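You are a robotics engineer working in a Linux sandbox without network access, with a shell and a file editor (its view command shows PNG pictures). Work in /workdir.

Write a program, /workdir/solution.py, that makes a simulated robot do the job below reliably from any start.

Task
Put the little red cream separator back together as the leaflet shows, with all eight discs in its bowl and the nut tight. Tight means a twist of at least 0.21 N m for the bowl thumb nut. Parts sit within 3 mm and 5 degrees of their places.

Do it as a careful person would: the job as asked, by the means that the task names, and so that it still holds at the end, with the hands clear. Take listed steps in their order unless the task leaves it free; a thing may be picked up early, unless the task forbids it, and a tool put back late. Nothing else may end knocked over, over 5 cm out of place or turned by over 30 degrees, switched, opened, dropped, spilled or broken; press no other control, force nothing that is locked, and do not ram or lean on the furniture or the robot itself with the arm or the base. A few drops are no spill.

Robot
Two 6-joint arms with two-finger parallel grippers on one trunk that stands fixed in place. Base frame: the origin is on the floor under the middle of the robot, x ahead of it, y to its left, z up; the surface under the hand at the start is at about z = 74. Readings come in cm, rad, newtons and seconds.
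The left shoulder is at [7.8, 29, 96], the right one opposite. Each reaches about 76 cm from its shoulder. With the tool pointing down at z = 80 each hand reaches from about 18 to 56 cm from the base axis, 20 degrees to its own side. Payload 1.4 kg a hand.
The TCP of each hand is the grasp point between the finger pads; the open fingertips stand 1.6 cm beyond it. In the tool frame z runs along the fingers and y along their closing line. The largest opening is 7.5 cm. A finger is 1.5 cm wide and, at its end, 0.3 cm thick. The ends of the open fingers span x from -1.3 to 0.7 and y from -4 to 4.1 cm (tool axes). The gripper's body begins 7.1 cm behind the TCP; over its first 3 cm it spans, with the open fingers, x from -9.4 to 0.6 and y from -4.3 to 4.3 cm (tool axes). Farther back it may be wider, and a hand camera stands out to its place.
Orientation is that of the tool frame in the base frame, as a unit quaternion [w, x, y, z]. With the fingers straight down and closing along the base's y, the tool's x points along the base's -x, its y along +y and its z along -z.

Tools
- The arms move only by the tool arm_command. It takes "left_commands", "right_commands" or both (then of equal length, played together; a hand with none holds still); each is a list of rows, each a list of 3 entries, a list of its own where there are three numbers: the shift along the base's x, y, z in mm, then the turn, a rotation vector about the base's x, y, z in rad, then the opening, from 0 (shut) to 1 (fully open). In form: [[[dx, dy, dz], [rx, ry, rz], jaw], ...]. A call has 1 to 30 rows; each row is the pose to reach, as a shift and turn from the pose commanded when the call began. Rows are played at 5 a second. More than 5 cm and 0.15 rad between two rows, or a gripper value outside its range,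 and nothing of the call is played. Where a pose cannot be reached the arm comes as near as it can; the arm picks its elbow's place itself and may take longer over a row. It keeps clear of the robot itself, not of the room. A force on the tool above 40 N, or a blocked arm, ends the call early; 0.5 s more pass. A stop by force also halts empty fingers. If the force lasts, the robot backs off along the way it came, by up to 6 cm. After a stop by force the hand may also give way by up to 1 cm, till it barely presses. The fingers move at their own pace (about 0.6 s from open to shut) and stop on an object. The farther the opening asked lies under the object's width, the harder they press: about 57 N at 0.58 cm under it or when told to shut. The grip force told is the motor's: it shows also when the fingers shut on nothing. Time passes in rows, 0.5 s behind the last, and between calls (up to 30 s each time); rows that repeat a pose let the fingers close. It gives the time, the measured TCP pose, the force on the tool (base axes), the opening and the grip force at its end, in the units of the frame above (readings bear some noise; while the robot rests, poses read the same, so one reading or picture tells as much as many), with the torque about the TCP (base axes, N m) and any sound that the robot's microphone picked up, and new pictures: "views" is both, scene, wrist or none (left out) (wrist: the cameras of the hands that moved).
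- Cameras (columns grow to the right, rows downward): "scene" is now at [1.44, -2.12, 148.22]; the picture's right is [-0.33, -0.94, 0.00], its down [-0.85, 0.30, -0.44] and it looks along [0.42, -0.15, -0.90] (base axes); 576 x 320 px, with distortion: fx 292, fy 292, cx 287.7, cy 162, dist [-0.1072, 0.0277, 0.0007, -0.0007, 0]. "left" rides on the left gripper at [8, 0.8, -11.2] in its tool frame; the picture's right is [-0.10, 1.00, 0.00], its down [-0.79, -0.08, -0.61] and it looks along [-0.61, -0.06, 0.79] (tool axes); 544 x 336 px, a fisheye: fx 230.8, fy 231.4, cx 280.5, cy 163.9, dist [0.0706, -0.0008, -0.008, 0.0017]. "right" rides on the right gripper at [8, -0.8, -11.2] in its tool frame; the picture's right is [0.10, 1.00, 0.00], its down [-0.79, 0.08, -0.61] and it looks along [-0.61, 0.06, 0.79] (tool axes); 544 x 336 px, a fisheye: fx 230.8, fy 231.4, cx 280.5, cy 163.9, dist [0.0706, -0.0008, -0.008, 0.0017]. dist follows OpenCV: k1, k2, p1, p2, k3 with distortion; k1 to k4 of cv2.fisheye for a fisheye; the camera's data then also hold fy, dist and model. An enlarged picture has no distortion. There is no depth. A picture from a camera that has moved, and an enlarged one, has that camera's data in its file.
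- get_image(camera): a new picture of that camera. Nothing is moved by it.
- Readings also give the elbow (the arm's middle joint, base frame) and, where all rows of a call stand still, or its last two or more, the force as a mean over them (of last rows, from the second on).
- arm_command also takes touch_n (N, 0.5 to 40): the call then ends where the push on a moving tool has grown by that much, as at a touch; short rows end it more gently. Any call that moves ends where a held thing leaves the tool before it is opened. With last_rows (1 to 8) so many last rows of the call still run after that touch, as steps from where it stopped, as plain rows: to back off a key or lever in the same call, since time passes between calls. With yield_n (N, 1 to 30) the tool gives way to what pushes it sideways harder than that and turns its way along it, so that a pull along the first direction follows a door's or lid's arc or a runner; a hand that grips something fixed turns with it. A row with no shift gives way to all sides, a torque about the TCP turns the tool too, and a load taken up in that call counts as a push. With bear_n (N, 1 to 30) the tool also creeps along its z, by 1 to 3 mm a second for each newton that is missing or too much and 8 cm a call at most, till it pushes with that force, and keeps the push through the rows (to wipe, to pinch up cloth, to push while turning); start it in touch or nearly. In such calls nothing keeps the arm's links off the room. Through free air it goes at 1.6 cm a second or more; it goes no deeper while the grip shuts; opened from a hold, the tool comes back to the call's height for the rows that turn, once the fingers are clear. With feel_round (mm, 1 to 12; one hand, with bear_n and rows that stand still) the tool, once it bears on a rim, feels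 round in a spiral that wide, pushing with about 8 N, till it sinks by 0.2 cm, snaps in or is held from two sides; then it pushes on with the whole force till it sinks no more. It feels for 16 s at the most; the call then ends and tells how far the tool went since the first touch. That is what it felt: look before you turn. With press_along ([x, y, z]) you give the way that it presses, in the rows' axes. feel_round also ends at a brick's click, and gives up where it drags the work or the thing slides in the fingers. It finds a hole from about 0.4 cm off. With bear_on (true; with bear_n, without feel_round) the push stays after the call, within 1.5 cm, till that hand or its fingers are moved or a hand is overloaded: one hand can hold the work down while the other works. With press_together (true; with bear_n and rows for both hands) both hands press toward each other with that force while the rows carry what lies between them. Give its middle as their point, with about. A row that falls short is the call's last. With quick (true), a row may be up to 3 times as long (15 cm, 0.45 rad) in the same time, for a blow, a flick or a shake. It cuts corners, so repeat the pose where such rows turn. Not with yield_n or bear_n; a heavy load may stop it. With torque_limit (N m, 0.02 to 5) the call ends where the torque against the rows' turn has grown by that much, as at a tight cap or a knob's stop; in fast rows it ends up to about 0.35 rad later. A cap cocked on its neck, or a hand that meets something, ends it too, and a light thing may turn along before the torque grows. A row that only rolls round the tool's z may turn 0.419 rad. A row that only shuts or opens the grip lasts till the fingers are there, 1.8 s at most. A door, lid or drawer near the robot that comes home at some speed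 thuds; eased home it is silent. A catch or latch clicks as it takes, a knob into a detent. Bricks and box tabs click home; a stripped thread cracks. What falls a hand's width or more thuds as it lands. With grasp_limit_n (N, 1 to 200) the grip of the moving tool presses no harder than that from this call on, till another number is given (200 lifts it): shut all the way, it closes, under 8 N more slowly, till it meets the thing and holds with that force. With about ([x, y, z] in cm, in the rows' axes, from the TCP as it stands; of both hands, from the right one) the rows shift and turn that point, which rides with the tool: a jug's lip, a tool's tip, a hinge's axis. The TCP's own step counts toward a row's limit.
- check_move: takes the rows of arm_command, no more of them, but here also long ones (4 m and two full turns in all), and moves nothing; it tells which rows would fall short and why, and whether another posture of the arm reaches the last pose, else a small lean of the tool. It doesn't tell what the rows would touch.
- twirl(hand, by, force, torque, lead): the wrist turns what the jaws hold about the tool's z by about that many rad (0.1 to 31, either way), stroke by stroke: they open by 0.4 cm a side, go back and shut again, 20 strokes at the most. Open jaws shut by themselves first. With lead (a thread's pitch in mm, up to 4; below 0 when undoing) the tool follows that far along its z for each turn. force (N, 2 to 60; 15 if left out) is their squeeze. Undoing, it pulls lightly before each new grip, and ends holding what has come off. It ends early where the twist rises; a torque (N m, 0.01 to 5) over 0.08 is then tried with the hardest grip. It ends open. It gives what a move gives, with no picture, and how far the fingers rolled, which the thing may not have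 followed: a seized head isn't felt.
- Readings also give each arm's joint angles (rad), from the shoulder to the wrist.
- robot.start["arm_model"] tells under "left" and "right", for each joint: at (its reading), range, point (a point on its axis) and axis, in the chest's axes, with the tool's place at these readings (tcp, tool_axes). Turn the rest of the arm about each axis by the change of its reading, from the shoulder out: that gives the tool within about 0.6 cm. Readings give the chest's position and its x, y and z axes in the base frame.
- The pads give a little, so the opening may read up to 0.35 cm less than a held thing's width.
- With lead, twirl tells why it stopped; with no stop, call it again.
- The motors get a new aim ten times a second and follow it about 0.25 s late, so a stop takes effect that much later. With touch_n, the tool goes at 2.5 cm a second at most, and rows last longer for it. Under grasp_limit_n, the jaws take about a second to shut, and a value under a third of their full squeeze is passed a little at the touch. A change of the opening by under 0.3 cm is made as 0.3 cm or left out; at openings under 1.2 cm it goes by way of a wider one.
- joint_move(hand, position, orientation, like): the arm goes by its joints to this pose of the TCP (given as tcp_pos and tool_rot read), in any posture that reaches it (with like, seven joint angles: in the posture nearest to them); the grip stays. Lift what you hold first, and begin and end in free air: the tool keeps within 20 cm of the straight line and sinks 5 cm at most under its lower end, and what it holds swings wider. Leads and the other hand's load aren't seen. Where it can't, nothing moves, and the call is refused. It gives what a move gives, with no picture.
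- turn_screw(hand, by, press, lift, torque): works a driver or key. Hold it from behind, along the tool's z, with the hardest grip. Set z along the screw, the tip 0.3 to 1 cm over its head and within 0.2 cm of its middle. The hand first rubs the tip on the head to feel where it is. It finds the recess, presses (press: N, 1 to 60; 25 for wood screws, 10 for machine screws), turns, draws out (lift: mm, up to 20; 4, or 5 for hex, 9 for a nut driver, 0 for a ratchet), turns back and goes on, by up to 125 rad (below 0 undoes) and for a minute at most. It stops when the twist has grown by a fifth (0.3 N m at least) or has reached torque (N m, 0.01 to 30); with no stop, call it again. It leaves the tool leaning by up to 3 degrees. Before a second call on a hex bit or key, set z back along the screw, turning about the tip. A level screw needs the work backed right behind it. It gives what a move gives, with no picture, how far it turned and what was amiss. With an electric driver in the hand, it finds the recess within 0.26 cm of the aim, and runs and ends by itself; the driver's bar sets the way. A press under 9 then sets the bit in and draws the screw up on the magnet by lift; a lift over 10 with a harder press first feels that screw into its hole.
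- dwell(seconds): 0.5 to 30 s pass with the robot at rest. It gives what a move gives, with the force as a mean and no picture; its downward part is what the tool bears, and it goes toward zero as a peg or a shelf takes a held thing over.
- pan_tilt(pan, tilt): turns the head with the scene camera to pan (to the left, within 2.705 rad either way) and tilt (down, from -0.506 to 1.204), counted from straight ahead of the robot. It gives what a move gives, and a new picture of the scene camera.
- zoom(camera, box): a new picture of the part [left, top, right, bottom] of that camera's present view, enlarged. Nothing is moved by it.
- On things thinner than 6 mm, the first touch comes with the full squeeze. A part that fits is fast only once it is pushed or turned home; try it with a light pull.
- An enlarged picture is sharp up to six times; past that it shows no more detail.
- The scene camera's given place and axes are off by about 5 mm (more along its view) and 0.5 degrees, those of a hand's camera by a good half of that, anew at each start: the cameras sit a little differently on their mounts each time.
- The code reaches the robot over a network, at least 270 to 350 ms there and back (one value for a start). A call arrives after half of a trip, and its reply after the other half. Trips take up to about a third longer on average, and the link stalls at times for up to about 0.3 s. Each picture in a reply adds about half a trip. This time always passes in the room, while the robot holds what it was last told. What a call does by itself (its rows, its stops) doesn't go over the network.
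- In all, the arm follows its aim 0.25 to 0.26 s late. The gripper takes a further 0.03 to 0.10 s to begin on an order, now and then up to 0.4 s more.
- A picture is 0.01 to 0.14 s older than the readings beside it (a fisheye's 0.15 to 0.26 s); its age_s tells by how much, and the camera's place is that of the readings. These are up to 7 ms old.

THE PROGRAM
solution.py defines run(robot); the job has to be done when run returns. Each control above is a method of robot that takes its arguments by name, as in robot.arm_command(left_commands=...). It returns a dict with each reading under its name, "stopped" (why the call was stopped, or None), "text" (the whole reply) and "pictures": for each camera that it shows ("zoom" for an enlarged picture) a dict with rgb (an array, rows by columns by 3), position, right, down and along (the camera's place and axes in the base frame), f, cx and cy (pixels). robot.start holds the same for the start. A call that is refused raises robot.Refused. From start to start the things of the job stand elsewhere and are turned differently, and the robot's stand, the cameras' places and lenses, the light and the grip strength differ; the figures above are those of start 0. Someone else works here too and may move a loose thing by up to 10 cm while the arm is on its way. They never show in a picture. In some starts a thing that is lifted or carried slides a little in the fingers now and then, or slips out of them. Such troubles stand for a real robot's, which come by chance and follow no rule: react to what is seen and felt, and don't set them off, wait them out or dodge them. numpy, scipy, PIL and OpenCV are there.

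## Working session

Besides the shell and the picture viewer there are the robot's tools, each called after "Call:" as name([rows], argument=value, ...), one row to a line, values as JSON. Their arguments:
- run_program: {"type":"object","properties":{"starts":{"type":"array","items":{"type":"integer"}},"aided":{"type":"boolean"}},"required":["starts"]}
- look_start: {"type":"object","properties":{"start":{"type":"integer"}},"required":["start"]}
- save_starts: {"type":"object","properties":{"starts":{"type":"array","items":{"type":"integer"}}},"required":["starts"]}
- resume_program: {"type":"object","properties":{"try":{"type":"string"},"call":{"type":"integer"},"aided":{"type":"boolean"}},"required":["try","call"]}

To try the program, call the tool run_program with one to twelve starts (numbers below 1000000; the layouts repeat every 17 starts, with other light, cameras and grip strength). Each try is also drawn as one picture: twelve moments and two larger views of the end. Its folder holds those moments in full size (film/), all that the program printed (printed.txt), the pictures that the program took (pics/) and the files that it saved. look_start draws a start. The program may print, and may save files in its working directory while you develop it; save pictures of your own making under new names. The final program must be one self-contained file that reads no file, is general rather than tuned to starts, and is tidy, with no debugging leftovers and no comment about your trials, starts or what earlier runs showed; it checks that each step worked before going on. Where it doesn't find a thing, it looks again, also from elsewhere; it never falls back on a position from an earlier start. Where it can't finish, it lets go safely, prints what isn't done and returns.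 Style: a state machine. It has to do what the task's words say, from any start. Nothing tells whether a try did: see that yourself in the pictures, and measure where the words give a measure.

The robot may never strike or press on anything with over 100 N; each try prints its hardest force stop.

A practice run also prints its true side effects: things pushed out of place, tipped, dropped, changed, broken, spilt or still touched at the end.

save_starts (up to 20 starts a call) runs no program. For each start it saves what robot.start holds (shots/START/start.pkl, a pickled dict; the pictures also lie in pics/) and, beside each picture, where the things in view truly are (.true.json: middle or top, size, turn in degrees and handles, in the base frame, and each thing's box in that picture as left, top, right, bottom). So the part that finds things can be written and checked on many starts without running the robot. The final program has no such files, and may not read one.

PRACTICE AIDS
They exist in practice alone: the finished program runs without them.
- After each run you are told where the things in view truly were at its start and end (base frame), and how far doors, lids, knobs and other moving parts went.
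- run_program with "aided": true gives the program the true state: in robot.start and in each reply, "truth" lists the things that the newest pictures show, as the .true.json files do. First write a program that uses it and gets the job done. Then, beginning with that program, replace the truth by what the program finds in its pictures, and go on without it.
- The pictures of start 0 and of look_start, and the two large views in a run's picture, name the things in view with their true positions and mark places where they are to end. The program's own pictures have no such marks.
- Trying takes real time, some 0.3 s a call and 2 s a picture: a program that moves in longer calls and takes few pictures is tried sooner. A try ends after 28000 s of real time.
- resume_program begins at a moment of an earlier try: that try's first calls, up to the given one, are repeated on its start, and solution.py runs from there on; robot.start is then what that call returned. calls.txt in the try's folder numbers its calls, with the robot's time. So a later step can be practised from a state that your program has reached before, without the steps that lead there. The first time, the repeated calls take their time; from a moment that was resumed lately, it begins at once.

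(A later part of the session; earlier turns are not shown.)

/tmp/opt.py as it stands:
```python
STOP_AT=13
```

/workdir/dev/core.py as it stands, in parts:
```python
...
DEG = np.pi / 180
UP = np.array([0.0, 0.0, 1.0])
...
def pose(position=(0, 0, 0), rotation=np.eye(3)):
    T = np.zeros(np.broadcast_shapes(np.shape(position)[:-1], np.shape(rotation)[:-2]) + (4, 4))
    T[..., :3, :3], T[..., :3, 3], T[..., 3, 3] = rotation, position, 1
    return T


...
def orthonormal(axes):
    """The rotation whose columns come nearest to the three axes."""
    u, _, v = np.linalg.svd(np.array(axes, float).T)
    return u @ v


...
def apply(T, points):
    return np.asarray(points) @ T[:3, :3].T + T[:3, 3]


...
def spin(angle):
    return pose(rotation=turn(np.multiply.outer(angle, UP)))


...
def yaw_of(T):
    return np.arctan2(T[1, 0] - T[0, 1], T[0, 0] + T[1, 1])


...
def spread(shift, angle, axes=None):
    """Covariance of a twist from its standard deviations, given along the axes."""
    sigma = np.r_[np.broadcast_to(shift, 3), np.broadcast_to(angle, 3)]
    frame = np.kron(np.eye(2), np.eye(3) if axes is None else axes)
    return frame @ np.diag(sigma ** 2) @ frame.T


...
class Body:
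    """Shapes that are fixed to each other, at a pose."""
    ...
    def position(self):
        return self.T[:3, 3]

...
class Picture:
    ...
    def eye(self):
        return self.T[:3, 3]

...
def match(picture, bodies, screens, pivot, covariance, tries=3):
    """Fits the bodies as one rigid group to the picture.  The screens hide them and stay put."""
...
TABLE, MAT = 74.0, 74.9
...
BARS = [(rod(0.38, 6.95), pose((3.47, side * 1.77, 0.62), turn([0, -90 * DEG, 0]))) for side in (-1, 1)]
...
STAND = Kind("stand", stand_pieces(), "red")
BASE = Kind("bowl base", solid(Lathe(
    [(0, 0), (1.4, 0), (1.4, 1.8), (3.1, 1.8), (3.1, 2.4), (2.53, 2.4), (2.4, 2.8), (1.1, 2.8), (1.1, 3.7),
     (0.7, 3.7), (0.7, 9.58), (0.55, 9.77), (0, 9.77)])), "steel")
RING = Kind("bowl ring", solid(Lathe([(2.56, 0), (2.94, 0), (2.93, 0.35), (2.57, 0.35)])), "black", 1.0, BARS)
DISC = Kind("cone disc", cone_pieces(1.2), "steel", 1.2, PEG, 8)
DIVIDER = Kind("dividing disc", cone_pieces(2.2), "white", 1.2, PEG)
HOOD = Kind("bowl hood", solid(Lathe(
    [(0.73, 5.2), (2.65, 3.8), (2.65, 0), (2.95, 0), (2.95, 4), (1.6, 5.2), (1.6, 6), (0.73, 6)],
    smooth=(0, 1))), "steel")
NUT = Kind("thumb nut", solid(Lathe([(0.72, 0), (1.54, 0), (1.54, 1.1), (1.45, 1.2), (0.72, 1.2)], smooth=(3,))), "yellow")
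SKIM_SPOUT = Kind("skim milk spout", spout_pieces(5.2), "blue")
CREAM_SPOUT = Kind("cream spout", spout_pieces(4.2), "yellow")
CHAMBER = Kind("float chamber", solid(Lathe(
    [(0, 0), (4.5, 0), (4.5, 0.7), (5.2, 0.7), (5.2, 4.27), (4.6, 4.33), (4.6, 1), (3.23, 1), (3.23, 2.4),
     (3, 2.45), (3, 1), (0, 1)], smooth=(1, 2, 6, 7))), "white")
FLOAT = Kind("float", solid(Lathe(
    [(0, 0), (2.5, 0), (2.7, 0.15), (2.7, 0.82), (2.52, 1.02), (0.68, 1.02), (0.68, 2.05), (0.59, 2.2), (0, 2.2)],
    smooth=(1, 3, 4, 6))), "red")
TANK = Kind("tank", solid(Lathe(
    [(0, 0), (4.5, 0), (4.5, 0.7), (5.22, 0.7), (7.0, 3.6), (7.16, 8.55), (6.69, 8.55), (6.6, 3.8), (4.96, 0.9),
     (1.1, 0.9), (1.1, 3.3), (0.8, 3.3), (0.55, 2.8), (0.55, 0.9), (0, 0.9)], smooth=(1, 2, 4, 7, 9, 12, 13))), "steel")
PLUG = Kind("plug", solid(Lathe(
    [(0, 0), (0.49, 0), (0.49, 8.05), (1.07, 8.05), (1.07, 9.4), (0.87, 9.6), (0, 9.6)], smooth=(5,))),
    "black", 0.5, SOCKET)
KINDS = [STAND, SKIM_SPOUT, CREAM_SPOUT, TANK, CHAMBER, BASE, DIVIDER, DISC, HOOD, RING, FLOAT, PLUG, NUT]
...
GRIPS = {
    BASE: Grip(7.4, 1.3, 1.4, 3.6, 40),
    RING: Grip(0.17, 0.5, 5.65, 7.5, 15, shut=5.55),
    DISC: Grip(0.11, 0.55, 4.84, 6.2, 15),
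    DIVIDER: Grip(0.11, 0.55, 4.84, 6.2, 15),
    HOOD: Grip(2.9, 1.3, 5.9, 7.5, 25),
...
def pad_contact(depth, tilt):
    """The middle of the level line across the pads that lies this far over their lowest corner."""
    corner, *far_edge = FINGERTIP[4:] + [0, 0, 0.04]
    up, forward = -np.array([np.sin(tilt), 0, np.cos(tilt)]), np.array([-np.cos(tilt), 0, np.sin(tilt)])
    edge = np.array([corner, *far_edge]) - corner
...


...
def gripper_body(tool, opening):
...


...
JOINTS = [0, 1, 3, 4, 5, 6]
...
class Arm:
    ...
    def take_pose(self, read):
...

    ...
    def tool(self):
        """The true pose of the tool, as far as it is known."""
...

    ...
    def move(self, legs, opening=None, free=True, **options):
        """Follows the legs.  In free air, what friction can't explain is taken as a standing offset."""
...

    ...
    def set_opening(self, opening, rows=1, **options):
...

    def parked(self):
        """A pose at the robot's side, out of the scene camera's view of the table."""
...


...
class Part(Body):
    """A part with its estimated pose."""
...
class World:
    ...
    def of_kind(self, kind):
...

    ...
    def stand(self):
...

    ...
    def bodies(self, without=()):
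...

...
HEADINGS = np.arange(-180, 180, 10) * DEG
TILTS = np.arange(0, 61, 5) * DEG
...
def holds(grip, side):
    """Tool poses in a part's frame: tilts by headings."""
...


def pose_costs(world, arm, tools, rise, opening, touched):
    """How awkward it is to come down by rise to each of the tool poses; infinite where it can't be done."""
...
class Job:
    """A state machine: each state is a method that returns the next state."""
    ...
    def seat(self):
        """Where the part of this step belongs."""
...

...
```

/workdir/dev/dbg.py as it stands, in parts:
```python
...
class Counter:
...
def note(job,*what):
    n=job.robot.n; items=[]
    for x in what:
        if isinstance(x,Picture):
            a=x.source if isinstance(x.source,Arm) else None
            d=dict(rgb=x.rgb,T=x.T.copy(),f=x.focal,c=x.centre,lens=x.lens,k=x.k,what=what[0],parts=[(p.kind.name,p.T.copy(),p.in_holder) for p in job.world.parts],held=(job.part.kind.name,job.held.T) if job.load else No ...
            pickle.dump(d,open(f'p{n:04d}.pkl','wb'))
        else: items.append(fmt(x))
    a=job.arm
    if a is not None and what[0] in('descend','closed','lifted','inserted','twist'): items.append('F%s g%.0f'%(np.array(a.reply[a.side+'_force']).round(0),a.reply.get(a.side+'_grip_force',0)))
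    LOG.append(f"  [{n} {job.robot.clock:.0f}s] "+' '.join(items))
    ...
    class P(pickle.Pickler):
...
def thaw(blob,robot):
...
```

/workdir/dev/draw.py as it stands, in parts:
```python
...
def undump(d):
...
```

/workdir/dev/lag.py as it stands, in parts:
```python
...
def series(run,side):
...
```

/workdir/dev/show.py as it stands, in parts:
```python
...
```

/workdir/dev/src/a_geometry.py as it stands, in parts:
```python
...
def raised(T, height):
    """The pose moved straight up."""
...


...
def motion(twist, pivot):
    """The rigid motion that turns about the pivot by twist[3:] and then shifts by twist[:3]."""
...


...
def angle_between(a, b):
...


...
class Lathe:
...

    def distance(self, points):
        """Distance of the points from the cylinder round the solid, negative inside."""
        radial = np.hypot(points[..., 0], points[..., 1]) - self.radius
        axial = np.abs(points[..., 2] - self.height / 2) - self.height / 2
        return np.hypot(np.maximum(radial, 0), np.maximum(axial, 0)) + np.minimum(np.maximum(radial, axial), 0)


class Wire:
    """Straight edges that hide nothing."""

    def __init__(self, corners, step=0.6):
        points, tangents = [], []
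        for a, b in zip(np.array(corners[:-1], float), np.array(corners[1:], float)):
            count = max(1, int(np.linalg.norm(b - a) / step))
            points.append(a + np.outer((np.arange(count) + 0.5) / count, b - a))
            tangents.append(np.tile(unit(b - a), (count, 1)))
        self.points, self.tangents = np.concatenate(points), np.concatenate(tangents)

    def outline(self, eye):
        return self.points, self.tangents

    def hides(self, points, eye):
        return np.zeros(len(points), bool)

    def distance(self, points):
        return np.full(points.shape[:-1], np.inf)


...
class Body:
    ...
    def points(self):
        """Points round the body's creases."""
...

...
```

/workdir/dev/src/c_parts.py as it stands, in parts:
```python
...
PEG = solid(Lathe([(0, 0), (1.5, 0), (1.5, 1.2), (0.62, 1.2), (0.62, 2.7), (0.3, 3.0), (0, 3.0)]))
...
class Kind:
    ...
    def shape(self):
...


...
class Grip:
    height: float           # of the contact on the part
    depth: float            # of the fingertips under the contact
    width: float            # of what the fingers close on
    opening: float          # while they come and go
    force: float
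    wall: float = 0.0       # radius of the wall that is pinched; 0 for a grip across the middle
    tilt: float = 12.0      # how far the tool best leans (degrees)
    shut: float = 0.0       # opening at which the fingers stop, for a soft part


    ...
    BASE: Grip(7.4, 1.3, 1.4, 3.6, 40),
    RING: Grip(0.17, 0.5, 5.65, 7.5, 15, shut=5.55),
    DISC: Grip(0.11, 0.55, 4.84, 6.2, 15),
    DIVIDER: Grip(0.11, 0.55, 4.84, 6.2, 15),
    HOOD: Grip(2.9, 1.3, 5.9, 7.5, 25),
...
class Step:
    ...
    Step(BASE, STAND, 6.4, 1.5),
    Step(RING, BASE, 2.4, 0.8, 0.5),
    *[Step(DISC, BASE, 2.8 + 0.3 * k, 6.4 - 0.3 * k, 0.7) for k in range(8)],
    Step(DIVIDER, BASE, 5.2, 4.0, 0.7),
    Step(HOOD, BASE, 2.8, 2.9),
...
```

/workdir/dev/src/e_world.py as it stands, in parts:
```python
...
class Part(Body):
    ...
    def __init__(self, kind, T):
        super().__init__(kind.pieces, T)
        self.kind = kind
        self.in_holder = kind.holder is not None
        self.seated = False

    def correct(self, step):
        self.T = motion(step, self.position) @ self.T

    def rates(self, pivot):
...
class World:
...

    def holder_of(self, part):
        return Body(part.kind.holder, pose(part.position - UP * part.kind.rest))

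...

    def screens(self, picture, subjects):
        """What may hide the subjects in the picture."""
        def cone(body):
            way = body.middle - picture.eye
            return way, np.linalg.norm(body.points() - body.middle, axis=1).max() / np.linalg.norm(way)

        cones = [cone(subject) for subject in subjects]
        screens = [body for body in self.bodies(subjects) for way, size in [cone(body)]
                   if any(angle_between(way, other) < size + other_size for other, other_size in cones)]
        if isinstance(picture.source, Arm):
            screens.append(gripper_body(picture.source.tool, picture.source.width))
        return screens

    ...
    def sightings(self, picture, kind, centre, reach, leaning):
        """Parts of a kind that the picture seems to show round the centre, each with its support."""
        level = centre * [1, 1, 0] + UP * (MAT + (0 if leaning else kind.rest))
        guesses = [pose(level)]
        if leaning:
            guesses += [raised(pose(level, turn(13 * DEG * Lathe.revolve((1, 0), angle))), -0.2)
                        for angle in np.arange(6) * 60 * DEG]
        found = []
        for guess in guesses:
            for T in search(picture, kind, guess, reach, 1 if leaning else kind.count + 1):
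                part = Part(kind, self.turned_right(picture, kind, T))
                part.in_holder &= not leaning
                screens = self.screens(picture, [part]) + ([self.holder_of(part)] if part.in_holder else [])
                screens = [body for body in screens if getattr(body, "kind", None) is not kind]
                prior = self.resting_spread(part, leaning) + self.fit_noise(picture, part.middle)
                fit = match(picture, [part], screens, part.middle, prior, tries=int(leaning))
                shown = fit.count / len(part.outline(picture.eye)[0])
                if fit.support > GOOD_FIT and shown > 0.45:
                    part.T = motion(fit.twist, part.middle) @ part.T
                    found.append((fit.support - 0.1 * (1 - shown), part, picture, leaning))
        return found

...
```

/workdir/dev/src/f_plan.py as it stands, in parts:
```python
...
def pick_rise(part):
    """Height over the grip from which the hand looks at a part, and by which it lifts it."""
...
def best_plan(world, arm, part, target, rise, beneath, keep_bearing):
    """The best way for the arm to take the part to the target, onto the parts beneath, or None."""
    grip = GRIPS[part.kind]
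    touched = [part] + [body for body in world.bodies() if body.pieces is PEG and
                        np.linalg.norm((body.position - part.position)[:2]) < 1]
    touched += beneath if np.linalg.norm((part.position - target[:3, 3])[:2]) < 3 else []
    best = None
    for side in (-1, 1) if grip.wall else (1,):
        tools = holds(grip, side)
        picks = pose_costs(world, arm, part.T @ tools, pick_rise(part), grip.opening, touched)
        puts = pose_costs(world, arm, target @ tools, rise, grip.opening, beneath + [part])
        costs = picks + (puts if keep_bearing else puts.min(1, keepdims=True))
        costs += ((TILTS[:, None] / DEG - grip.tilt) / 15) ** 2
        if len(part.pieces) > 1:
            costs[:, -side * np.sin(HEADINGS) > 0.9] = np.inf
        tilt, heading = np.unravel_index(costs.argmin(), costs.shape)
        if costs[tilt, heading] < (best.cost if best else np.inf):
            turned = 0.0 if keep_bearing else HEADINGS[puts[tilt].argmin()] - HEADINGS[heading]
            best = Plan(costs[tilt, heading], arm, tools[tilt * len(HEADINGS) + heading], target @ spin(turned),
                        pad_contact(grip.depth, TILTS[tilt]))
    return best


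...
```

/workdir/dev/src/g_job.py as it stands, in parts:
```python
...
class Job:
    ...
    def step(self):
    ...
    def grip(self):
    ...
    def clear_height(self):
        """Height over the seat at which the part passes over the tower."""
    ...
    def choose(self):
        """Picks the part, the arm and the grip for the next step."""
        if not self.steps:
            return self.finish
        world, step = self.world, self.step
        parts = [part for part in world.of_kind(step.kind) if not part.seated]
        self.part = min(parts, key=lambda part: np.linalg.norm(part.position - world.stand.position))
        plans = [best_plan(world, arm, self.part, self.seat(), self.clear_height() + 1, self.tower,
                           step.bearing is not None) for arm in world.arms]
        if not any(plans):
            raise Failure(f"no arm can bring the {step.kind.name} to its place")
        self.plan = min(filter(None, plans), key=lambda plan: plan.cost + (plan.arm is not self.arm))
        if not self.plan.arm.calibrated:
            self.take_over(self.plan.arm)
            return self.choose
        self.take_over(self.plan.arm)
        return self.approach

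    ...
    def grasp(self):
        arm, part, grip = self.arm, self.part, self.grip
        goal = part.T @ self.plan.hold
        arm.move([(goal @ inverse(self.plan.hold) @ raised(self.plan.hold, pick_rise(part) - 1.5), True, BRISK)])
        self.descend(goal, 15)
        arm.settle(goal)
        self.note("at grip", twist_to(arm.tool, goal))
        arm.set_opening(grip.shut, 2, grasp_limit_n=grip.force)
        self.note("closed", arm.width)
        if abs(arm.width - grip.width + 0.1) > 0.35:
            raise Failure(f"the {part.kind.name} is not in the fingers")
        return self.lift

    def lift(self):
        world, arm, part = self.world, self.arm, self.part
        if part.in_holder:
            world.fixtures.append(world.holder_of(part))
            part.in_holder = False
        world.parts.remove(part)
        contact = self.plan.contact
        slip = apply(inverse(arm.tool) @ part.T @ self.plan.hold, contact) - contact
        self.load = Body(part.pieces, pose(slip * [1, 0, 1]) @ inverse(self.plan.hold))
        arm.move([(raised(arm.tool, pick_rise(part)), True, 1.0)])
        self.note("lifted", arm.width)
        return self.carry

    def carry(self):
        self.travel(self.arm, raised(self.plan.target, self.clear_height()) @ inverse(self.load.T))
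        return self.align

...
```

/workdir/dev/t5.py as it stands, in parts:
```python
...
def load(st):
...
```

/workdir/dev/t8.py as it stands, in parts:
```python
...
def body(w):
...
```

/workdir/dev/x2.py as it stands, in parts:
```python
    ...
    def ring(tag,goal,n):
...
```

Call:
resume_program(try="011_start0", call=33)

```text
start 0: the program ran to its end; ended at 190 s after 59 calls; force stops 0; side effects: none; picture: runs/016_start0/film.png
truly, at the start (base frame, cm): separator stand middle [41.0, -10.0, 79.4], turned -90.0 degrees; bowl base middle [49.5, 3.0, 80.0], turned -90.0 degrees; bowl ring middle [50.0, 11.5, 76.1], turned -90.0 degrees; cone disc middle [27.0, 3.5, 76.7], turned -90.0 degrees; cone disc middle [27.0, 11.5, 76.7], turned -90.0 degrees; cone disc middle [27.0, 19.5, 76.7], turned -90.0 degrees; cone disc middle [27.0, 27.5, 76.7], turned -90.0 degrees; cone disc middle [34.5, 3.5, 76.7], turned -90.0 degrees; cone disc middle [34.5, 11.5, 76.7], turned -90.0 degrees; cone disc middle [34.5, 19.5, 76.7], turned -90.0 degrees; cone disc middle [34.5, 27.5, 76.7], turned -90.0 degrees; dividing disc middle [42.2, 11.5, 77.2], turned -90.0 degrees; bowl hood middle [48.5, 29.8, 77.9], turned -52.0 degrees; skim milk spout middle [28.5, -28.0, 77.5], turned -90.0 degrees; cream spout middle [40.5, -28.0, 77.0], turned -90.0 degrees; float chamber middle [25.1, -46.7, 77.0], turned -132.0 degrees
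truly, at the end (base frame, cm): separator stand middle [41.0, -10.0, 79.4], turned -90.0 degrees; bowl base middle [41.1, -9.9, 86.2], turned -102.0 degrees; bowl ring middle [50.0, 11.5, 76.1], turned -90.0 degrees; cone disc middle [27.0, 3.5, 76.7], turned -90.0 degrees; cone disc middle [27.0, 11.5, 76.7], turned -90.0 degrees; cone disc middle [27.0, 19.5, 76.7], turned -90.0 degrees; cone disc middle [27.0, 27.5, 76.7], turned -90.0 degrees; cone disc middle [34.5, 3.5, 76.7], turned -90.0 degrees; cone disc middle [34.5, 11.5, 76.7], turned -90.0 degrees; cone disc middle [34.5, 19.5, 76.7], turned -90.0 degrees; cone disc middle [34.5, 27.5, 76.7], turned -90.0 degrees; dividing disc middle [42.2, 11.5, 77.2], turned -90.0 degrees; bowl hood middle [48.5, 29.8, 77.9], turned -52.0 degrees; skim milk spout middle [28.5, -28.0, 77.5], turned -90.0 degrees; cream spout middle [40.5, -28.0, 77.0], turned -90.0 degrees; float chamber middle [25.1, -46.7, 77.0], turned -132.0 degrees
done | step 1 real 218 s
```

```bash
cd /workdir/dev; cat > t11.py <<'E'
from lag import *
start,REC=pickle.load(open(f'/workdir/runs/{sys.argv[1]}/rec.pkl','rb')); S={o['n']:o for o in series(sys.argv[1],'right')}; q0=None
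for n,name,k,r in REC:
    q=np.array(r['right_joint angles'])[JOINTS]
    if q0 is None: q0=q; p0=np.array(r['right_tcp_pos']); c=np.zeros(3); continue
    rows=k.get('right_commands')
    if rows: c=c+rows[-1][0]
    print(n,'%.1f'%r['clock'],'dwell' if not rows else (len(rows),np.round(rows[-1][0]).tolist()),'dq',((q-q0)*1e3).round(),'err mm',(np.array(r['right_tcp_pos'])-p0)*10-c, 'lag',(S[n]['lag']*1e3).round()[1:4] if rows else ''); q0=q
E
python3 t11.py 016_start0 | sed 's/\.0\b//g; s/\. / /g; s/  */ /g'
```

```text
35 98.6 (4, [0, 0, -20]) dq [ 5 -1 71 -70 0 0.] err mm [-1.8 1.6 2.3] lag [ -3 -19 18.]
36 99.9 dwell dq [-3 0 4 -2 0 0.] err mm [-1.5 0.5 0.8] lag 
37 101.3 dwell dq [0 0 0 0 0 0.] err mm [-1.5 0.5 0.8] lag 
38 102.6 dwell dq [0 0 0 0 0 0.] err mm [-1.5 0.4 0.7] lag 
39 103.7 (1, [0, 0, 0]) dq [0 0 0 0 0 0.] err mm [-1.5 0.4 0.7] lag [ -3 -23 20.]
40 105.2 (2, [0, 0, 0]) dq [ 0 5 -28 23 0 0.] err mm [-0.8 1.3 6.3] lag [-8 5 -3.]
41 106.6 (2, [0, 0, 0]) dq [ 0 0 4 -3 0 0.] err mm [-0.5 1.2 5.5] lag [-8 1 0.]
42 108.3 (4, [0, 0, 20]) dq [ 0 -2 -67 66 0 0.] err mm [-0.5 0.8 3 ] lag [ 1 -25 20.]
43 109.7 dwell dq [ 0 0 0 -2 0 0.] err mm [-0.3 0.6 2.9] lag 
44 111.1 dwell dq [0 0 0 0 0 0.] err mm [-0.3 0.6 2.9] lag 
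45 112.5 dwell dq [0 0 0 2 0 0.] err mm [-0.3 0.6 2.9] lag 
46 113.6 (1, [0, 0, 0]) dq [0 0 0 0 0 0.] err mm [-0.3 0.6 2.9] lag [ 1 -25 20.]
47 115 (2, [0, 0, 0]) dq [0 0 2 0 0 0.] err mm [-0.4 0.4 2.5] lag [ 1 -27 20.]
48 116.5 (2, [0, 0, 0]) dq [ 0 0 -4 3 0 0.] err mm [-1 0.2 3.2] lag [ 1 -23 17.]
49 118.3 (4, [-10, -10, 0]) dq [ -2 -103 201 -90 0 0.] err mm [-1.2 -1.1 1.2] lag [ -6 -16 8.]
50 119.7 dwell dq [2 0 2 0 0 0.] err mm [-2.2 -0.8 0.5] lag 
51 121.1 dwell dq [0 0 0 0 0 0.] err mm [-2.2 -0.9 0.6] lag 
52 122.6 dwell dq [ 0 -2 0 0 0 0.] err mm [-2.2 -0.9 0.6] lag 
53 123.6 (1, [0, 0, 0]) dq [0 0 0 0 0 0.] err mm [-2.2 -0.9 0.6] lag [ -4 -18 8.]
54 124.9 (2, [0, 0, 0]) dq [ 1 -3 10 -7 0 0.] err mm [-2.6 -0.7 0.7] lag [ -1 -28 15.]
55 126.4 (2, [0, 0, 0]) dq [-1 -2 4 -6 0 0.] err mm [-2.4 -0.8 0.2] lag [ 1 -32 21.]
56 128 (4, [10, 10, 0]) dq [ 1 91 -183 79 0 0.] err mm [-1.5 0.8 5.2] lag [ 20 -57 41.]
57 129.4 dwell dq [ 0 -2 0 0 0 0.] err mm [-1.5 0.9 5.5] lag 
58 130.7 dwell dq [0 2 0 0 0 0.] err mm [-1.5 0.9 5.5] lag 
59 132.1 dwell dq [0 0 0 0 0 0.] err mm [-1.4 0.9 5.6] lag 
60 133.2 (1, [0, 0, 0]) dq [0 0 0 0 0 0.] err mm [-1.4 1 5.6] lag [ 20 -57 41.]
61 134.5 (2, [0, 0, 0]) dq [ 0 5 -14 7 1 0.] err mm [-0.9 1.5 6.5] lag [ 15 -43 34.]
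62 135.8 (2, [0, 0, 0]) dq [ -1 9 -20 14 0 0.] err mm [-0.4 1 6.3] lag [ 6 -23 20.]
63 137.6 (5, [0, 0, -20]) dq [ 3 2 82 -72 0 0.] err mm [-2.5 0.9 3.7] lag [ -3 -12 6.]
64 139.5 (5, [0, 0, 20]) dq [ -3 -4 -68 70 -1 0.] err mm [-1.9 -0.5 2.3] lag [ 8 -37 22.]
65 141.5 (6, [0, 0, -20]) dq [ 1 4 75 -77 1 0.] err mm [-2.2 0.1 1.6] lag [ -3 -19 13.]
66 143.6 (6, [0, 0, 20]) dq [ 0 0 -82 79 0 0.] err mm [-1.3 0.6 3.7] lag [ 4 -30 20.]
67 145.9 (7, [0, 0, -20]) dq [ -1 0 81 -77 0 0.] err mm [-1.5 -0.3 2 ] lag [ -3 -18 11.]
68 148.2 (7, [0, 0, 20]) dq [ 0 0 -79 73 0 0.] err mm [-1.1 0.6 3.4] lag [ 4 -32 24.]
69 150.8 (9, [0, 0, -20]) dq [ 0 0 75 -69 0 0.] err mm [-1.4 -0.1 3.5] lag [ -3 -14 7.]
70 153.5 (9, [0, 0, 20]) dq [ 0 0 -80 69 0 0.] err mm [-0.1 1.2 5.1] lag [ 4 -27 24.]
71 156.8 (12, [0, 0, -20]) dq [ 0 -2 82 -73 0 0.] err mm [-1.3 0 3.4] lag [ -1 -16 11.]
72 160.2 (12, [0, 0, 20]) dq [ 0 0 -79 73 -1 0.] err mm [-0.6 0.6 4.8] lag [ 6 -30 24.]
73 161.7 (3, [0, 0, -1]) dq [0 0 0 0 1 0.] err mm [-0.9 0.9 5.7] lag [ 5 -24 19.]
74 163.1 (3, [0, 0, -1]) dq [0 0 0 0 0 0.] err mm [-0.7 0.8 6.6] lag [ 5 -19 14.]
75 164.5 (3, [0, 0, -1]) dq [0 0 0 0 0 0.] err mm [-0.7 0.8 7.5] lag [ 4 -14 10.]
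76 166 (3, [0, 0, -1]) dq [ 0 0 11 -7 0 0.] err mm [-1.1 0.7 6 ] lag [ 3 -20 12.]
77 167.5 (3, [0, 0, -1]) dq [ 0 0 3 -3 0 0.] err mm [-1.3 0.2 5.6] lag [ 3 -18 11.]
78 168.9 (3, [0, 0, -1]) dq [ 1 0 11 -9 0 0.] err mm [-1.6 0.3 3.8] lag [ 2 -24 15.]
79 170.4 (3, [0, 0, -1]) dq [0 0 0 0 0 0.] err mm [-1.7 0.4 4.7] lag [ 2 -19 11.]
80 171.9 (3, [0, 0, -1]) dq [-1 0 3 -3 0 0.] err mm [-1.2 0.5 5.3] lag [ 1 -17 10.]
81 173.4 (3, [0, 0, -1]) dq [ 0 0 11 -9 0 0.] err mm [-1.6 -0.3 3.1] lag [ 1 -23 14.]
82 174.9 (3, [0, 0, -1]) dq [0 0 0 0 0 0.] err mm [-1.8 -0.1 4 ] lag [ 1 -19 10.]
83 176.3 (3, [0, 0, 1]) dq [0 0 0 0 0 0.] err mm [-1.8 -0.1 3 ] lag [ 1 -23 14.]
84 177.8 (3, [0, 0, 1]) dq [1 0 0 0 0 0.] err mm [-1.9 0 2.1] lag [ 1 -28 19.]
85 179.2 (3, [0, 0, 1]) dq [-1 0 -7 5 0 0.] err mm [-1.3 0.2 3.4] lag [ 2 -26 18.]
86 180.7 (3, [0, 0, 1]) dq [0 0 0 0 0 0.] err mm [-1.2 0.1 2.6] lag [ 2 -31 22.]
87 182.2 (3, [0, 0, 1]) dq [0 0 0 0 0 0.] err mm [-1.2 0.1 1.6] lag [ 3 -36 27.]
88 183.7 (3, [0, 0, 1]) dq [ 0 0 -2 4 0 0.] err mm [-1.1 -0.2 1 ] lag [ 3 -39 27.]
89 185.2 (3, [0, 0, 1]) dq [ 0 0 -7 5 0 0.] err mm [-1.2 -0.1 1.3] lag [ 4 -37 27.]
90 186.7 (3, [0, 0, 1]) dq [ 0 0 0 2 -1 0.] err mm [-1.2 -0.2 0.5] lag [ 5 -42 29.]
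91 188.1 (3, [0, 0, 1]) dq [ 0 0 -21 12 0 0.] err mm [0 0.8 5.2] lag [ 5 -26 22.]
92 189.6 (3, [0, 0, 1]) dq [ 0 -2 -5 5 0 0.] err mm [-0.6 0.9 6 ] lag [ 8 -27 22.]
```

```bash
cd /workdir
cd dev; cat tab.py | head -30; cat t9.py | head -50
```

```text
import json,pickle,collections
for i in range(17):
    d={}
    for c in ['scene','left','right']:
        for t in json.load(open(f'shots/{i}/pics/000_{c}.true.json'))['things']:
            d[(t['name'],tuple(t['centre']))]=t
    s=pickle.load(open(f'shots/{i}/start.pkl','rb'))
    print('==',i,s['left_tcp_pos'],s['left_tool_rot'],s['right_tcp_pos'],s['right_tool_rot'],s['chest position'],s['pictures']['scene']['position'],s['pictures']['scene']['f'],s['pictures']['left']['f'])
    cd=[k[1][:2] for k in d if k[0]=='cone disc']
    print('   '+'; '.join(f"{k[0]} {k[1]} {t['yaw']}" for k,t in d.items() if k[0]!='cone disc'), 'discs',cd[:1],len(cd))
names={}
for i in range(17):
    for c in ['scene','left','right']:
        for t in json.load(open(f'shots/{i}/pics/000_{c}.true.json'))['things']:
            names.setdefault(t['name'],t)
for n,t in names.items(): print(t)
from t5 import *
import time
for st in (2,10):
    d,parts=load(st)
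    class R: start=d['start']
    job=Job(R); w=job.world; w.parts=parts; w.stand.seated=True
    for a in w.arms: a.calibrated=True; a.take_pose(a.parked())
    job.take_over=lambda a:setattr(job,'arm',a)
    while job.steps:
        if not [p for p in w.of_kind(job.step.kind) if not p.seated]: job.steps.pop(0); continue
        t=time.time(); job.choose(); p=job.plan; t1=time.time(); a=p.arm; part=job.part; pick=raised(part.T@p.hold,pick_rise(part))
        l=route(w,a,pick); n1=len(a.trajectory(l)); a.take_pose(pick); w.parts.remove(part); put=raised(p.target,job.clear_height())@p.hold
        l=route(w,a,put,Body(part.pieces,inverse(p.hold))); n2=len(a.trajectory(l)); a.take_pose(put)
        print(part.kind.name,a.side,'%.1f'%p.cost,'tilt %.0f'%(angle_between(p.hold[:3,2],-UP)/DEG),a.joints_for(np.array([pick,put]))[0][:,[2,3,5]].ravel(),n1,n2,'%.2f %.2f'%(t1-t,time.time()-t1),l[0][0][2,3].round(),l[1][0][2,3].round())
        part.T=p.target; part.seated=True; part.in_holder=False; w.parts.append(part); job.steps.pop(0)
```

```bash
cd /workdir/dev; cat > lay.py <<'E'
import json,pickle,glob,sys
exec(open('/workdir/dev/core.py').read()); exec(open('/workdir/dev/dbg.py').read())
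K={k.name:k for k in KINDS}; K['separator stand']=STAND
def snapshot(f):
    class R: start=None; n=0; clock=0
    return thaw(open(f,'rb').read(),R())
REL={BASE:[(8.5,13)],RING:[(9,21.5)],DIVIDER:[(1.2,21.5)],DISC:[(x,y) for x in(-14,-6.5) for y in(13.5,21.5,29.5,37.5)],SKIM_SPOUT:[(-12.5,-15)],CREAM_SPOUT:[(-.5,-15)],FLOAT:[(10,-13)],PLUG:[(9.5,-22)],NUT:[(1.2,37.5)],HOOD:[(7.5,39)],CHAMBER:[(-15,-37)],TANK:[(2,-37)]}
def layout(i):
    d={}
    for c in ['scene','left','right']:
        for t in json.load(open(f'/workdir/shots/{i}/pics/000_{c}.true.json'))['things']: d[t['name']]=t
    class R: start=pickle.load(open(f'/workdir/shots/{i}/start.pkl','rb')); n=0; clock=0
    job=Job(R); w=job.world; st=d['separator stand']; S=pose((*st['centre'][:2],MAT))@spin((st['yaw']+90)*DEG)
    w.parts=[Part(STAND,S@spin(np.pi))]; w.stand.seated=True
    for k,ps in REL.items():
        for p in ps:
            T=S@pose((*p,k.rest))@spin(-90*DEG)
            if k in(HOOD,CHAMBER,TANK,BASE) and k.name in d: T[:2,3]=d[k.name]['centre'][:2]
            w.parts.append(Part(k,T))
    for a in w.arms: a.calibrated=True; a.take_pose(a.parked())
    job.take_over=lambda a:setattr(job,'arm',a)
    return job
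E
python3 - <<'E'
from lay import *
for r in ('011_start0','011_start2','011_start4'):
    j=snapshot(sorted(glob.glob(f'../runs/{r}/s*_1_choose.bin'))[0]); s=j.world.stand
    print(r,'%.1f'%(yaw_of(s.T)/DEG),[(p.kind.name,(p.position-s.position).round(1).tolist()) for p in j.world.parts if p.kind in(NUT,FLOAT,PLUG,TANK,HOOD,CHAMBER,SKIM_SPOUT,CREAM_SPOUT)])
for i in range(17):
    j=layout(i); w=j.world; ring=w.of_kind(RING)[0]; base=w.of_kind(BASE)[0]; base.T=w.stand.T@pose(UP*6.4); base.seated=True; j.steps.pop(0)
    out=[]
    for a in w.arms:
        tools=holds(GRIPS[RING],1); P=pose(ring.position)
        pk=pose_costs(w,a,P@tools,3.5,7.5,w.bodies()[13:]+[ring] if 0 else [ring]+[b for b in w.bodies() if b.pieces is BARS]); pt=pose_costs(w,a,j.seat()@tools,9.6,7.5,j.tower).min(1)
        ok=np.isfinite(pk)&np.isfinite(pt)[:,None]
        f=lambda m:(int(round(TILTS[m.any(1)][0]/DEG)) if m.any() else None)
        out.append((a.side[0],'any',f(ok),'80',f(ok&(np.abs(np.abs(HEADINGS/DEG)-90)<11)),'70',f(ok&(np.abs(np.abs(HEADINGS/DEG)-90)<21))))
    print(i,w.stand.position[:2],out)
E
```

```text
011_start0 177.9 [('cream spout', [-0.5, -15.1, 0.0]), ('skim milk spout', [-12.5, -15.1, 0.0]), ('thumb nut', [-1.1, 37.9, 0.0]), ('plug', [9.8, -22.4, 0.5]), ('float chamber', [-15.9, -36.8, 0.0]), ('tank', [4.0, -38.8, 0.0]), ('bowl hood', [7.4, 40.0, 0.0]), ('float', [12.1, -0.5, 0.0])]
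011_start2 176.9 [('cream spout', [-0.8, -15.0, 0.0]), ('skim milk spout', [-12.8, -14.9, -0.0]), ('plug', [9.5, -22.6, 0.5]), ('thumb nut', [3.1, 38.6, 0.0]), ('float chamber', [-15.4, -39.2, 0.0]), ('tank', [3.9, -36.6, 0.0]), ('float', [9.9, -13.2, 0.0]), ('bowl hood', [14.7, 31.9, -0.2])]
011_start4 178.0 [('cream spout', [-0.5, -15.0, 0.0]), ('skim milk spout', [-12.5, -15.1, 0.0]), ('plug', [9.8, -22.3, 0.5]), ('thumb nut', [0.9, 32.8, 0.0]), ('float', [10.1, -12.9, 0.0]), ('float chamber', [-14.1, -37.6, 0.0]), ('tank', [4.6, -36.5, 0.0]), ('bowl hood', [4.7, 40.5, 0.0])]
0 [ 41. -10.] [('l', 'any', 35, '80', 35, '70', 35), ('r', 'any', 35, '80', 35, '70', 35)]
1 [49.7 -0.8] [('l', 'any', 35, '80', None, '70', None), ('r', 'any', None, '80', None, '70', None)]
2 [ 44.9 -10.5] [('l', 'any', 35, '80', 35, '70', 35), ('r', 'any', 35, '80', 45, '70', 45)]
3 [ 40.  -17.5] [('l', 'any', 35, '80', 35, '70', 35), ('r', 'any', 15, '80', 35, '70', 35)]
4 [ 46. -10.] [('l', 'any', 35, '80', 35, '70', 35), ('r', 'any', 40, '80', None, '70', None)]
5 [ 44.8 -10.3] [('l', 'any', 35, '80', None, '70', None), ('r', 'any', 35, '80', 45, '70', 45)]
6 [ 46. -20.] [('l', 'any', 45, '80', 45, '70', 45), ('r', 'any', 35, '80', 35, '70', 35)]
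7 [ 46. -20.] [('l', 'any', 45, '80', 45, '70', 45), ('r', 'any', 35, '80', 35, '70', 35)]
8 [ 40.3 -14.7] [('l', 'any', 35, '80', 35, '70', 35), ('r', 'any', 35, '80', 35, '70', 35)]
9 [ 41. -20.] [('l', 'any', 40, '80', None, '70', None), ('r', 'any', 15, '80', 35, '70', 35)]
10 [ 41. -15.] [('l', 'any', 35, '80', 35, '70', 35), ('r', 'any', 35, '80', 35, '70', 35)]
11 [50.1 -0.6] [('l', 'any', 35, '80', 35, '70', 35), ('r', 'any', None, '80', None, '70', None)]
12 [ 41. -10.] [('l', 'any', 35, '80', 35, '70', 35), ('r', 'any', 35, '80', 35, '70', 35)]
13 [45.4 -5.1] [('l', 'any', 35, '80', 35, '70', 35), ('r', 'any', 45, '80', None, '70', None)]
14 [ 51. -15.] [('l', 'any', 45, '80', 45, '70', 45), ('r', 'any', 40, '80', None, '70', None)]
15 [ 45.9 -21.4] [('l', 'any', None, '80', None, '70', None), ('r', 'any', 35, '80', 35, '70', 35)]
16 [51. -5.] [('l', 'any', 35, '80', 35, '70', 35), ('r', 'any', None, '80', None, '70', None)]
```

```bash
cd /workdir/dev; python3 - <<'E'
from show import *
import glob
np.set_printoptions(precision=2,suppress=True)
for f in sorted(glob.glob('../runs/015_start0/p*.pkl'))[1:6:2]:
    d=pickle.load(open(f,'rb')); p=undump(d); tool=d['tool']; c=apply(tool,pad_contact(.6,10*DEG)); y=tool[:3,1]; R=orthonormal([np.cross(y,UP),y,UP]); res=[]
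    for sx in (1,1.06,1.12,1.18):
      for sy in (.46,.48,.5,.52):
        for sz in (1,1.12,1.25,1.4):
            B=Body([(RING.shape,np.diag([sx,sy,sz,1]))],pose(c-UP*.17,R)); fit=match(p,[B],[gripper_body(tool,d['width'])],c,spread(.2,2*DEG),tries=2); res.append((round(fit.support,2),sx,sy,sz,(tool[:3,:3].T@fit.twist[:3]).round(2).tolist(),(fit.twist[3:]/DEG).round(1).tolist()))
    print(d['width'],*sorted(res)[::-1][:3],sep='\n   ')
E
```

```text
2.95
   (0.74, 1.06, 0.52, 1, [-0.19, -0.04, 0.37], [2.3, -0.6, -0.3])
   (0.73, 1, 0.5, 1, [0.09, -0.0, -0.03], [0.7, 0.0, 0.1])
   (0.71, 1.12, 0.52, 1, [-0.21, -0.04, 0.38], [4.9, -0.8, -0.9])
2.78
   (0.76, 1.06, 0.5, 1, [-0.22, -0.05, 0.24], [1.6, -0.7, -0.1])
   (0.75, 1, 0.48, 1, [0.07, -0.01, -0.17], [0.1, -0.1, 0.3])
   (0.74, 1, 0.5, 1.12, [-0.15, -0.04, 0.21], [-1.7, -0.7, 0.4])
2.71
   (0.76, 1.06, 0.48, 1, [-0.06, -0.03, 0.26], [2.4, -0.3, -0.2])
   (0.75, 1, 0.46, 1, [0.22, 0.0, -0.15], [0.9, 0.3, 0.2])
   (0.74, 1, 0.48, 1, [0.03, -0.03, 0.19], [-0.6, -0.6, 0.2])
```

```bash
cd /workdir; python3 - <<'E'
p='dev/src/a_geometry.py'; s=open(p).read()
a=s.index('    def distance(self, points):\n        """Distance of the points from the cylinder'); b=s.index("class Wire:")
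s=s[:a]+'''    def distance(self, points):
        """Distance of the points from the solid, negative inside; only a lower bound where it is large."""
        rz = np.stack([np.hypot(points[..., 0], points[..., 1]), points[..., 2]], -1)
        distance = np.maximum(rz[..., 0] - self.radius, np.abs(rz[..., 1] - self.height / 2) - self.height / 2)
        near = distance < 6
        faces = self.start[:, 0] + self.end[:, 0] > 0
        way, along, length = rz[near][:, None] - self.start[faces], self.along[faces], self.length[faces]
        gaps = np.linalg.norm(way - np.clip((way * along).sum(2), 0, length)[..., None] * along, axis=2)
        level = (way[..., 1] > 0) != (way[..., 1] > length * along[:, 1])
        crossings = level & ((way * self.normal[faces]).sum(2) * along[:, 1] < 0)
        distance[near] = gaps.min(1) * (1 - 2 * (crossings.sum(1) % 2))
        return distance


'''+s[b:]
open(p,'w').write(s)
p='dev/src/c_parts.py'; s=open(p).read()
s=s.replace("    shut: float = 0.0       # opening at which the fingers stop, for a soft part\n","")
s=s.replace("RING: Grip(0.17, 0.5, 5.65, 7.5, 15, shut=5.55),","RING: Grip(0.17, 0.6, 2.85, 6.9, 10),")
s=s.replace("DISC: Grip(0.11, 0.55, 4.84, 6.2, 15)","DISC: Grip(0.11, 0.7, 4.84, 6.2, 15)").replace("DIVIDER: Grip(0.11, 0.55,","DIVIDER: Grip(0.11, 0.7,")
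s=s.replace("Step(RING, BASE, 2.4, 0.8, 0.5)","Step(RING, BASE, 2.4, 1.3, 0.85)").replace("6.4 - 0.3 * k, 0.7)","6.4 - 0.3 * k, 0.9)").replace("5.2, 4.0, 0.7)","5.2, 4.0, 0.9)")
open(p,'w').write(s)
p='dev/src/f_plan.py'; s=open(p).read()
s=s.replace('''    touched = [part] + [body for body in world.bodies() if body.pieces is PEG and
                        np.linalg.norm((body.position - part.position)[:2]) < 1]
''','''    touched = [part, part.holder]
''')
s=s.replace('''        if len(part.pieces) > 1:
''','''        if part.kind is RING and part.holder:
            askew = np.abs(np.cos(HEADINGS + yaw_of(part.T) - yaw_of(part.holder.T)))
            costs += np.where(askew < 0.6, 30 * askew ** 2, np.inf)     # the fingers have to close between its bars
        if len(part.pieces) > 1:
''')
open(p,'w').write(s)
p='dev/src/e_world.py'; s=open(p).read()
s=s.replace('''        self.in_holder = kind.holder is not None
        self.seated = False

    def correct(self, step):
        self.T = motion(step, self.position) @ self.T
''','''        self.holder = None
        self.seated = False

    def correct(self, step):
        self.T = motion(step, self.position) @ self.T
        if self.holder:
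            self.holder.T[:2, 3] = self.position[:2]
''')
a=s.index("    def holder_of"); b=s.index("    def screens(")
s=s[:a]+'''    def put_in_holder(self, part):
        part.holder = Body(part.kind.holder, pose((*part.position[:2], MAT)) @ spin(yaw_of(self.stand.T)))

    def take_out(self, part):
        """The part is no longer where the map has it; its holder stays."""
        self.parts.remove(part)
        if part.holder:
            self.fixtures.append(part.holder)
        part.holder = None

    def bodies(self, without=()):
        holders = [part.holder for part in self.parts if part.holder]
        return [body for body in self.parts + holders + self.fixtures if body not in without]

'''+s[b:]
s=s.replace('''                part.in_holder &= not leaning
                screens = self.screens(picture, [part]) + ([self.holder_of(part)] if part.in_holder else [])
''','''                if kind.holder and not leaning:
                    self.put_in_holder(part)
                screens = self.screens(picture, [part]) + ([part.holder] if part.holder else [])
''')
open(p,'w').write(s)
p='dev/src/g_job.py'; s=open(p).read()
s=s.replace('''        if part.in_holder:
            world.fixtures.append(world.holder_of(part))
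            part.in_holder = False
        world.parts.remove(part)
''','''        world.take_out(part)
''')
s=s.replace('''        arm.move([(raised(arm.tool, pick_rise(part)), True, 1.0)])
''','''        if part.kind is RING:       # it is squashed between the fingers
            across, squash = self.plan.hold[:3, 1], 1 - (arm.width + 0.1) / (2 * RING.shape.radius)
            self.load.pieces = [(RING.shape, pose(rotation=np.eye(3) - squash * np.outer(across, across)))]
        arm.move([(raised(arm.tool, pick_rise(part)), True, 1.0)])
''')
s=s.replace("arm.set_opening(grip.shut, 2,","arm.set_opening(0, 2,")
s=s.replace('''        plans = [best_plan(world, arm, self.part, self.seat(), self.clear_height() + 1, self.tower,
                           step.bearing is not None) for arm in world.arms]''','''        plans = [best_plan(world, arm, self.part, raised(self.seat(), step.drop), self.clear_height() - step.drop + 0.5,
                           self.tower, step.bearing is not None) for arm in world.arms]''')
s=s.replace("raised(self.plan.target, self.clear_height()) @","raised(self.plan.target, self.clear_height() - self.step.drop) @")
open(p,'w').write(s)
p='dev/dbg.py'; s=open(p).read(); s=s.replace("p.in_holder","p.holder is not None"); open(p,'w').write(s)
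p='dev/lay.py'; s=open(p).read(); s=s.replace("            w.parts.append(Part(k,T))\n","            w.parts.append(Part(k,T))\n            if k.holder: w.put_in_holder(w.parts[-1])\n").replace("NUT:[(1.2,37.5)]","NUT:[(1.2,36.5)]").replace("TANK:[(2,-37)]","TANK:[(4,-37)]"); open(p,'w').write(s)
E
dev/build.sh dev/dbg.py /tmp/opt.py; cd dev; cat > t12.py <<'E'
from lay import *
import time
def one(i):
    job=layout(i); w=job.world; out=[]; t=time.time()
    while job.steps:
        try:
            job.choose(); p=job.plan; part=job.part; h=(part.T@p.hold)[:3,1]; h2=(p.target@p.hold)[:3,1]
            out.append('%s:%s%.0f/%.0f'%(part.kind.name.split()[-1][:3] if part.kind.name[-5:]!='spout' else part.kind.name[:3],p.arm.side[0],angle_between(p.hold[:3,2],-UP)/DEG,p.cost)+('@%.0f'%(np.arctan2(-h[0],h[1])/DEG) if part.kind is RING else ''))
        except Failure: part=job.part; out.append(part.kind.name+':NONE')
        w.take_out(part); part.T=job.seat(); part.seated=True; w.parts.append(part); job.steps.pop(0)
    return '%d %s %.0fs'%(i,' '.join(out),time.time()-t)
if __name__=='__main__':
    import multiprocessing as mp
    for r in mp.Pool(2).map(one,[int(a) for a in sys.argv[1:]] or range(17)): print(r)
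E
OMP_NUM_THREADS=1 python3 t12.py
```

```text
0 bas:l25/1 rin:l25/2@-90 dis:l25/1 dis:l25/1 dis:l25/1 dis:l25/1 dis:l25/1 dis:l25/1 dis:l25/1 dis:l25/1 dis:l25/1 hoo:l30/1 nut:l25/3 ski:r10/3 cre:r10/0 cha:r15/0 flo:r20/0 tan:r35/0 plu:r40/0 10s
1 bas:l25/1 rin:l25/3@-79 dis:l25/1 dis:l25/1 dis:l25/1 dis:l25/1 dis:l25/1 dis:l25/1 dis:l25/1 dis:l25/1 dis:l25/1 hoo:l30/1 nut:l25/3 ski:r30/6 cre:r25/1 cha:r25/1 flo:r30/1 tan:r35/0 plu:r55/2 9s
2 bas:r30/1 rin:l30/3@-90 dis:r10/0 dis:r10/0 dis:r15/0 dis:r10/0 dis:r30/1 dis:r20/0 dis:l30/2 dis:l30/2 dis:l30/2 hoo:l35/2 nut:l30/5 ski:r15/4 cre:r15/0 cha:r15/0 flo:r20/0 tan:r35/0 plu:r40/0 10s
3 bas:r15/0 rin:r25/2@91 dis:r10/0 dis:r10/0 dis:r10/0 dis:r10/0 dis:r10/0 dis:r10/0 dis:r25/1 dis:r15/0 dis:r10/0 hoo:l40/3 nut:r30/4 ski:r5/3 cre:r10/0 cha:r10/0 flo:r20/0 tan:r35/0 plu:r40/0 12s
4 bas:l30/2 rin:l30/4@-90 dis:r10/0 dis:r10/0 dis:r15/0 dis:r10/0 dis:r30/1 dis:r25/1 dis:l30/2 dis:l30/2 dis:l30/2 hoo:l35/2 nut:l35/5 ski:r15/4 cre:r15/0 cha:r15/0 flo:r20/0 tan:r35/0 plu:r40/0 10s
5 bas:r15/0 rin:l30/5@-100 dis:r10/0 dis:r10/0 dis:r15/0 dis:r10/0 dis:r30/1 dis:r20/0 dis:l30/2 dis:l30/2 dis:l30/2 hoo:l35/2 nut:l30/4 ski:r15/4 cre:r15/0 cha:r15/0 flo:r20/0 tan:r35/0 plu:r40/0 11s
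6 bas:r15/0 rin:r35/4@80 dis:r10/0 dis:r10/0 dis:r10/0 dis:r10/0 dis:r15/0 dis:r10/0 dis:r25/1 dis:r20/0 dis:r15/0 hoo:r30/2 nut:r35/6 ski:r10/4 cre:r10/0 cha:r15/0 flo:r20/0 tan:r35/0 plu:r40/0 10s
7 bas:r25/1 rin:r35/4@80 dis:r10/0 dis:r10/0 dis:r10/0 dis:r10/0 dis:r15/0 dis:r10/0 dis:r25/1 dis:r20/0 dis:r15/0 hoo:r45/6 nut:r35/6 ski:r10/4 cre:r10/0 cha:r15/0 flo:r20/0 tan:r35/0 plu:r40/0 14s
8 bas:r10/0 rin:r30/2@92 dis:r10/0 dis:r10/0 dis:r10/0 dis:r10/0 dis:r15/0 dis:r10/0 dis:r30/1 dis:r20/1 dis:r10/0 hoo:l35/2 nut:l30/5 ski:r5/3 cre:r10/0 cha:r10/0 flo:r20/0 tan:r35/0 plu:r40/0 14s
9 bas:r10/0 rin:r25/2@90 dis:r10/0 dis:r10/0 dis:r10/0 dis:r10/0 dis:r10/0 dis:r10/0 dis:r20/0 dis:r15/0 dis:r10/0 hoo:r40/4 nut:r30/4 ski:r10/3 cre:r10/0 cha:r10/0 flo:r20/0 tan:r35/0 plu:r40/0 11s
10 bas:r20/0 rin:r30/3@80 dis:r10/0 dis:r10/0 dis:r10/0 dis:r10/0 dis:r15/0 dis:r10/0 dis:r30/1 dis:r25/1 dis:r15/0 hoo:r35/3 nut:l35/5 ski:r10/3 cre:r10/0 cha:r10/0 flo:r20/0 tan:r35/0 plu:r40/0 15s
11 bas:l25/1 rin:l30/4@-80 dis:l25/1 dis:l25/1 dis:l25/1 dis:l25/1 dis:l25/1 dis:l25/1 dis:l25/1 dis:l25/1 dis:l25/1 hoo:l30/1 nut:l25/3 ski:r25/6 cre:r25/1 cha:r25/1 flo:r30/1 tan:r40/0 plu:r55/2 12s
12 bas:l25/1 rin:l25/2@-90 dis:l25/1 dis:l25/1 dis:l25/1 dis:l25/1 dis:l25/1 dis:l25/1 dis:l25/1 dis:l25/1 dis:l25/1 hoo:l30/1 nut:l25/3 ski:r10/3 cre:r10/0 cha:r15/0 flo:r20/0 tan:r35/0 plu:r40/0 14s
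13 bas:l25/1 rin:l25/2@-90 dis:l25/1 dis:l25/1 dis:l25/1 dis:l25/1 dis:l25/1 dis:l25/1 dis:l25/1 dis:l25/1 dis:l25/1 hoo:l25/1 nut:l25/3 ski:r20/4 cre:r15/0 cha:r15/0 flo:r20/0 tan:r35/0 plu:r45/0 13s
14 bas:r25/1 rin:l45/11@-80 dis:r15/0 dis:r15/0 dis:r15/0 dis:r15/0 dis:r30/1 dis:r20/0 dis:r45/5 dis:r35/2 dis:r30/1 hoo:r50/7 nut:l45/11 ski:r15/5 cre:r15/1 cha:r20/0 flo:r25/0 tan:r35/0 plu:r45/0 11s
15 bas:r25/1 rin:r30/4@80 dis:r10/0 dis:r10/0 dis:r10/0 dis:r10/0 dis:r10/0 dis:r10/0 dis:r25/1 dis:r15/0 dis:r15/0 hoo:r45/5 nut:r35/5 ski:r10/4 cre:r10/0 cha:r15/0 flo:r20/0 tan:r35/0 plu:r40/0 13s
16 bas:l35/2 rin:l35/6@-80 dis:r20/1 dis:r20/1 dis:r30/2 dis:r25/1 dis:l35/2 dis:l35/2 dis:l35/2 dis:l35/2 dis:l35/2 hoo:l35/2 nut:l35/5 ski:r25/6 cre:r20/1 cha:r25/1 flo:r30/0 tan:r35/0 plu:r50/1 12s
```

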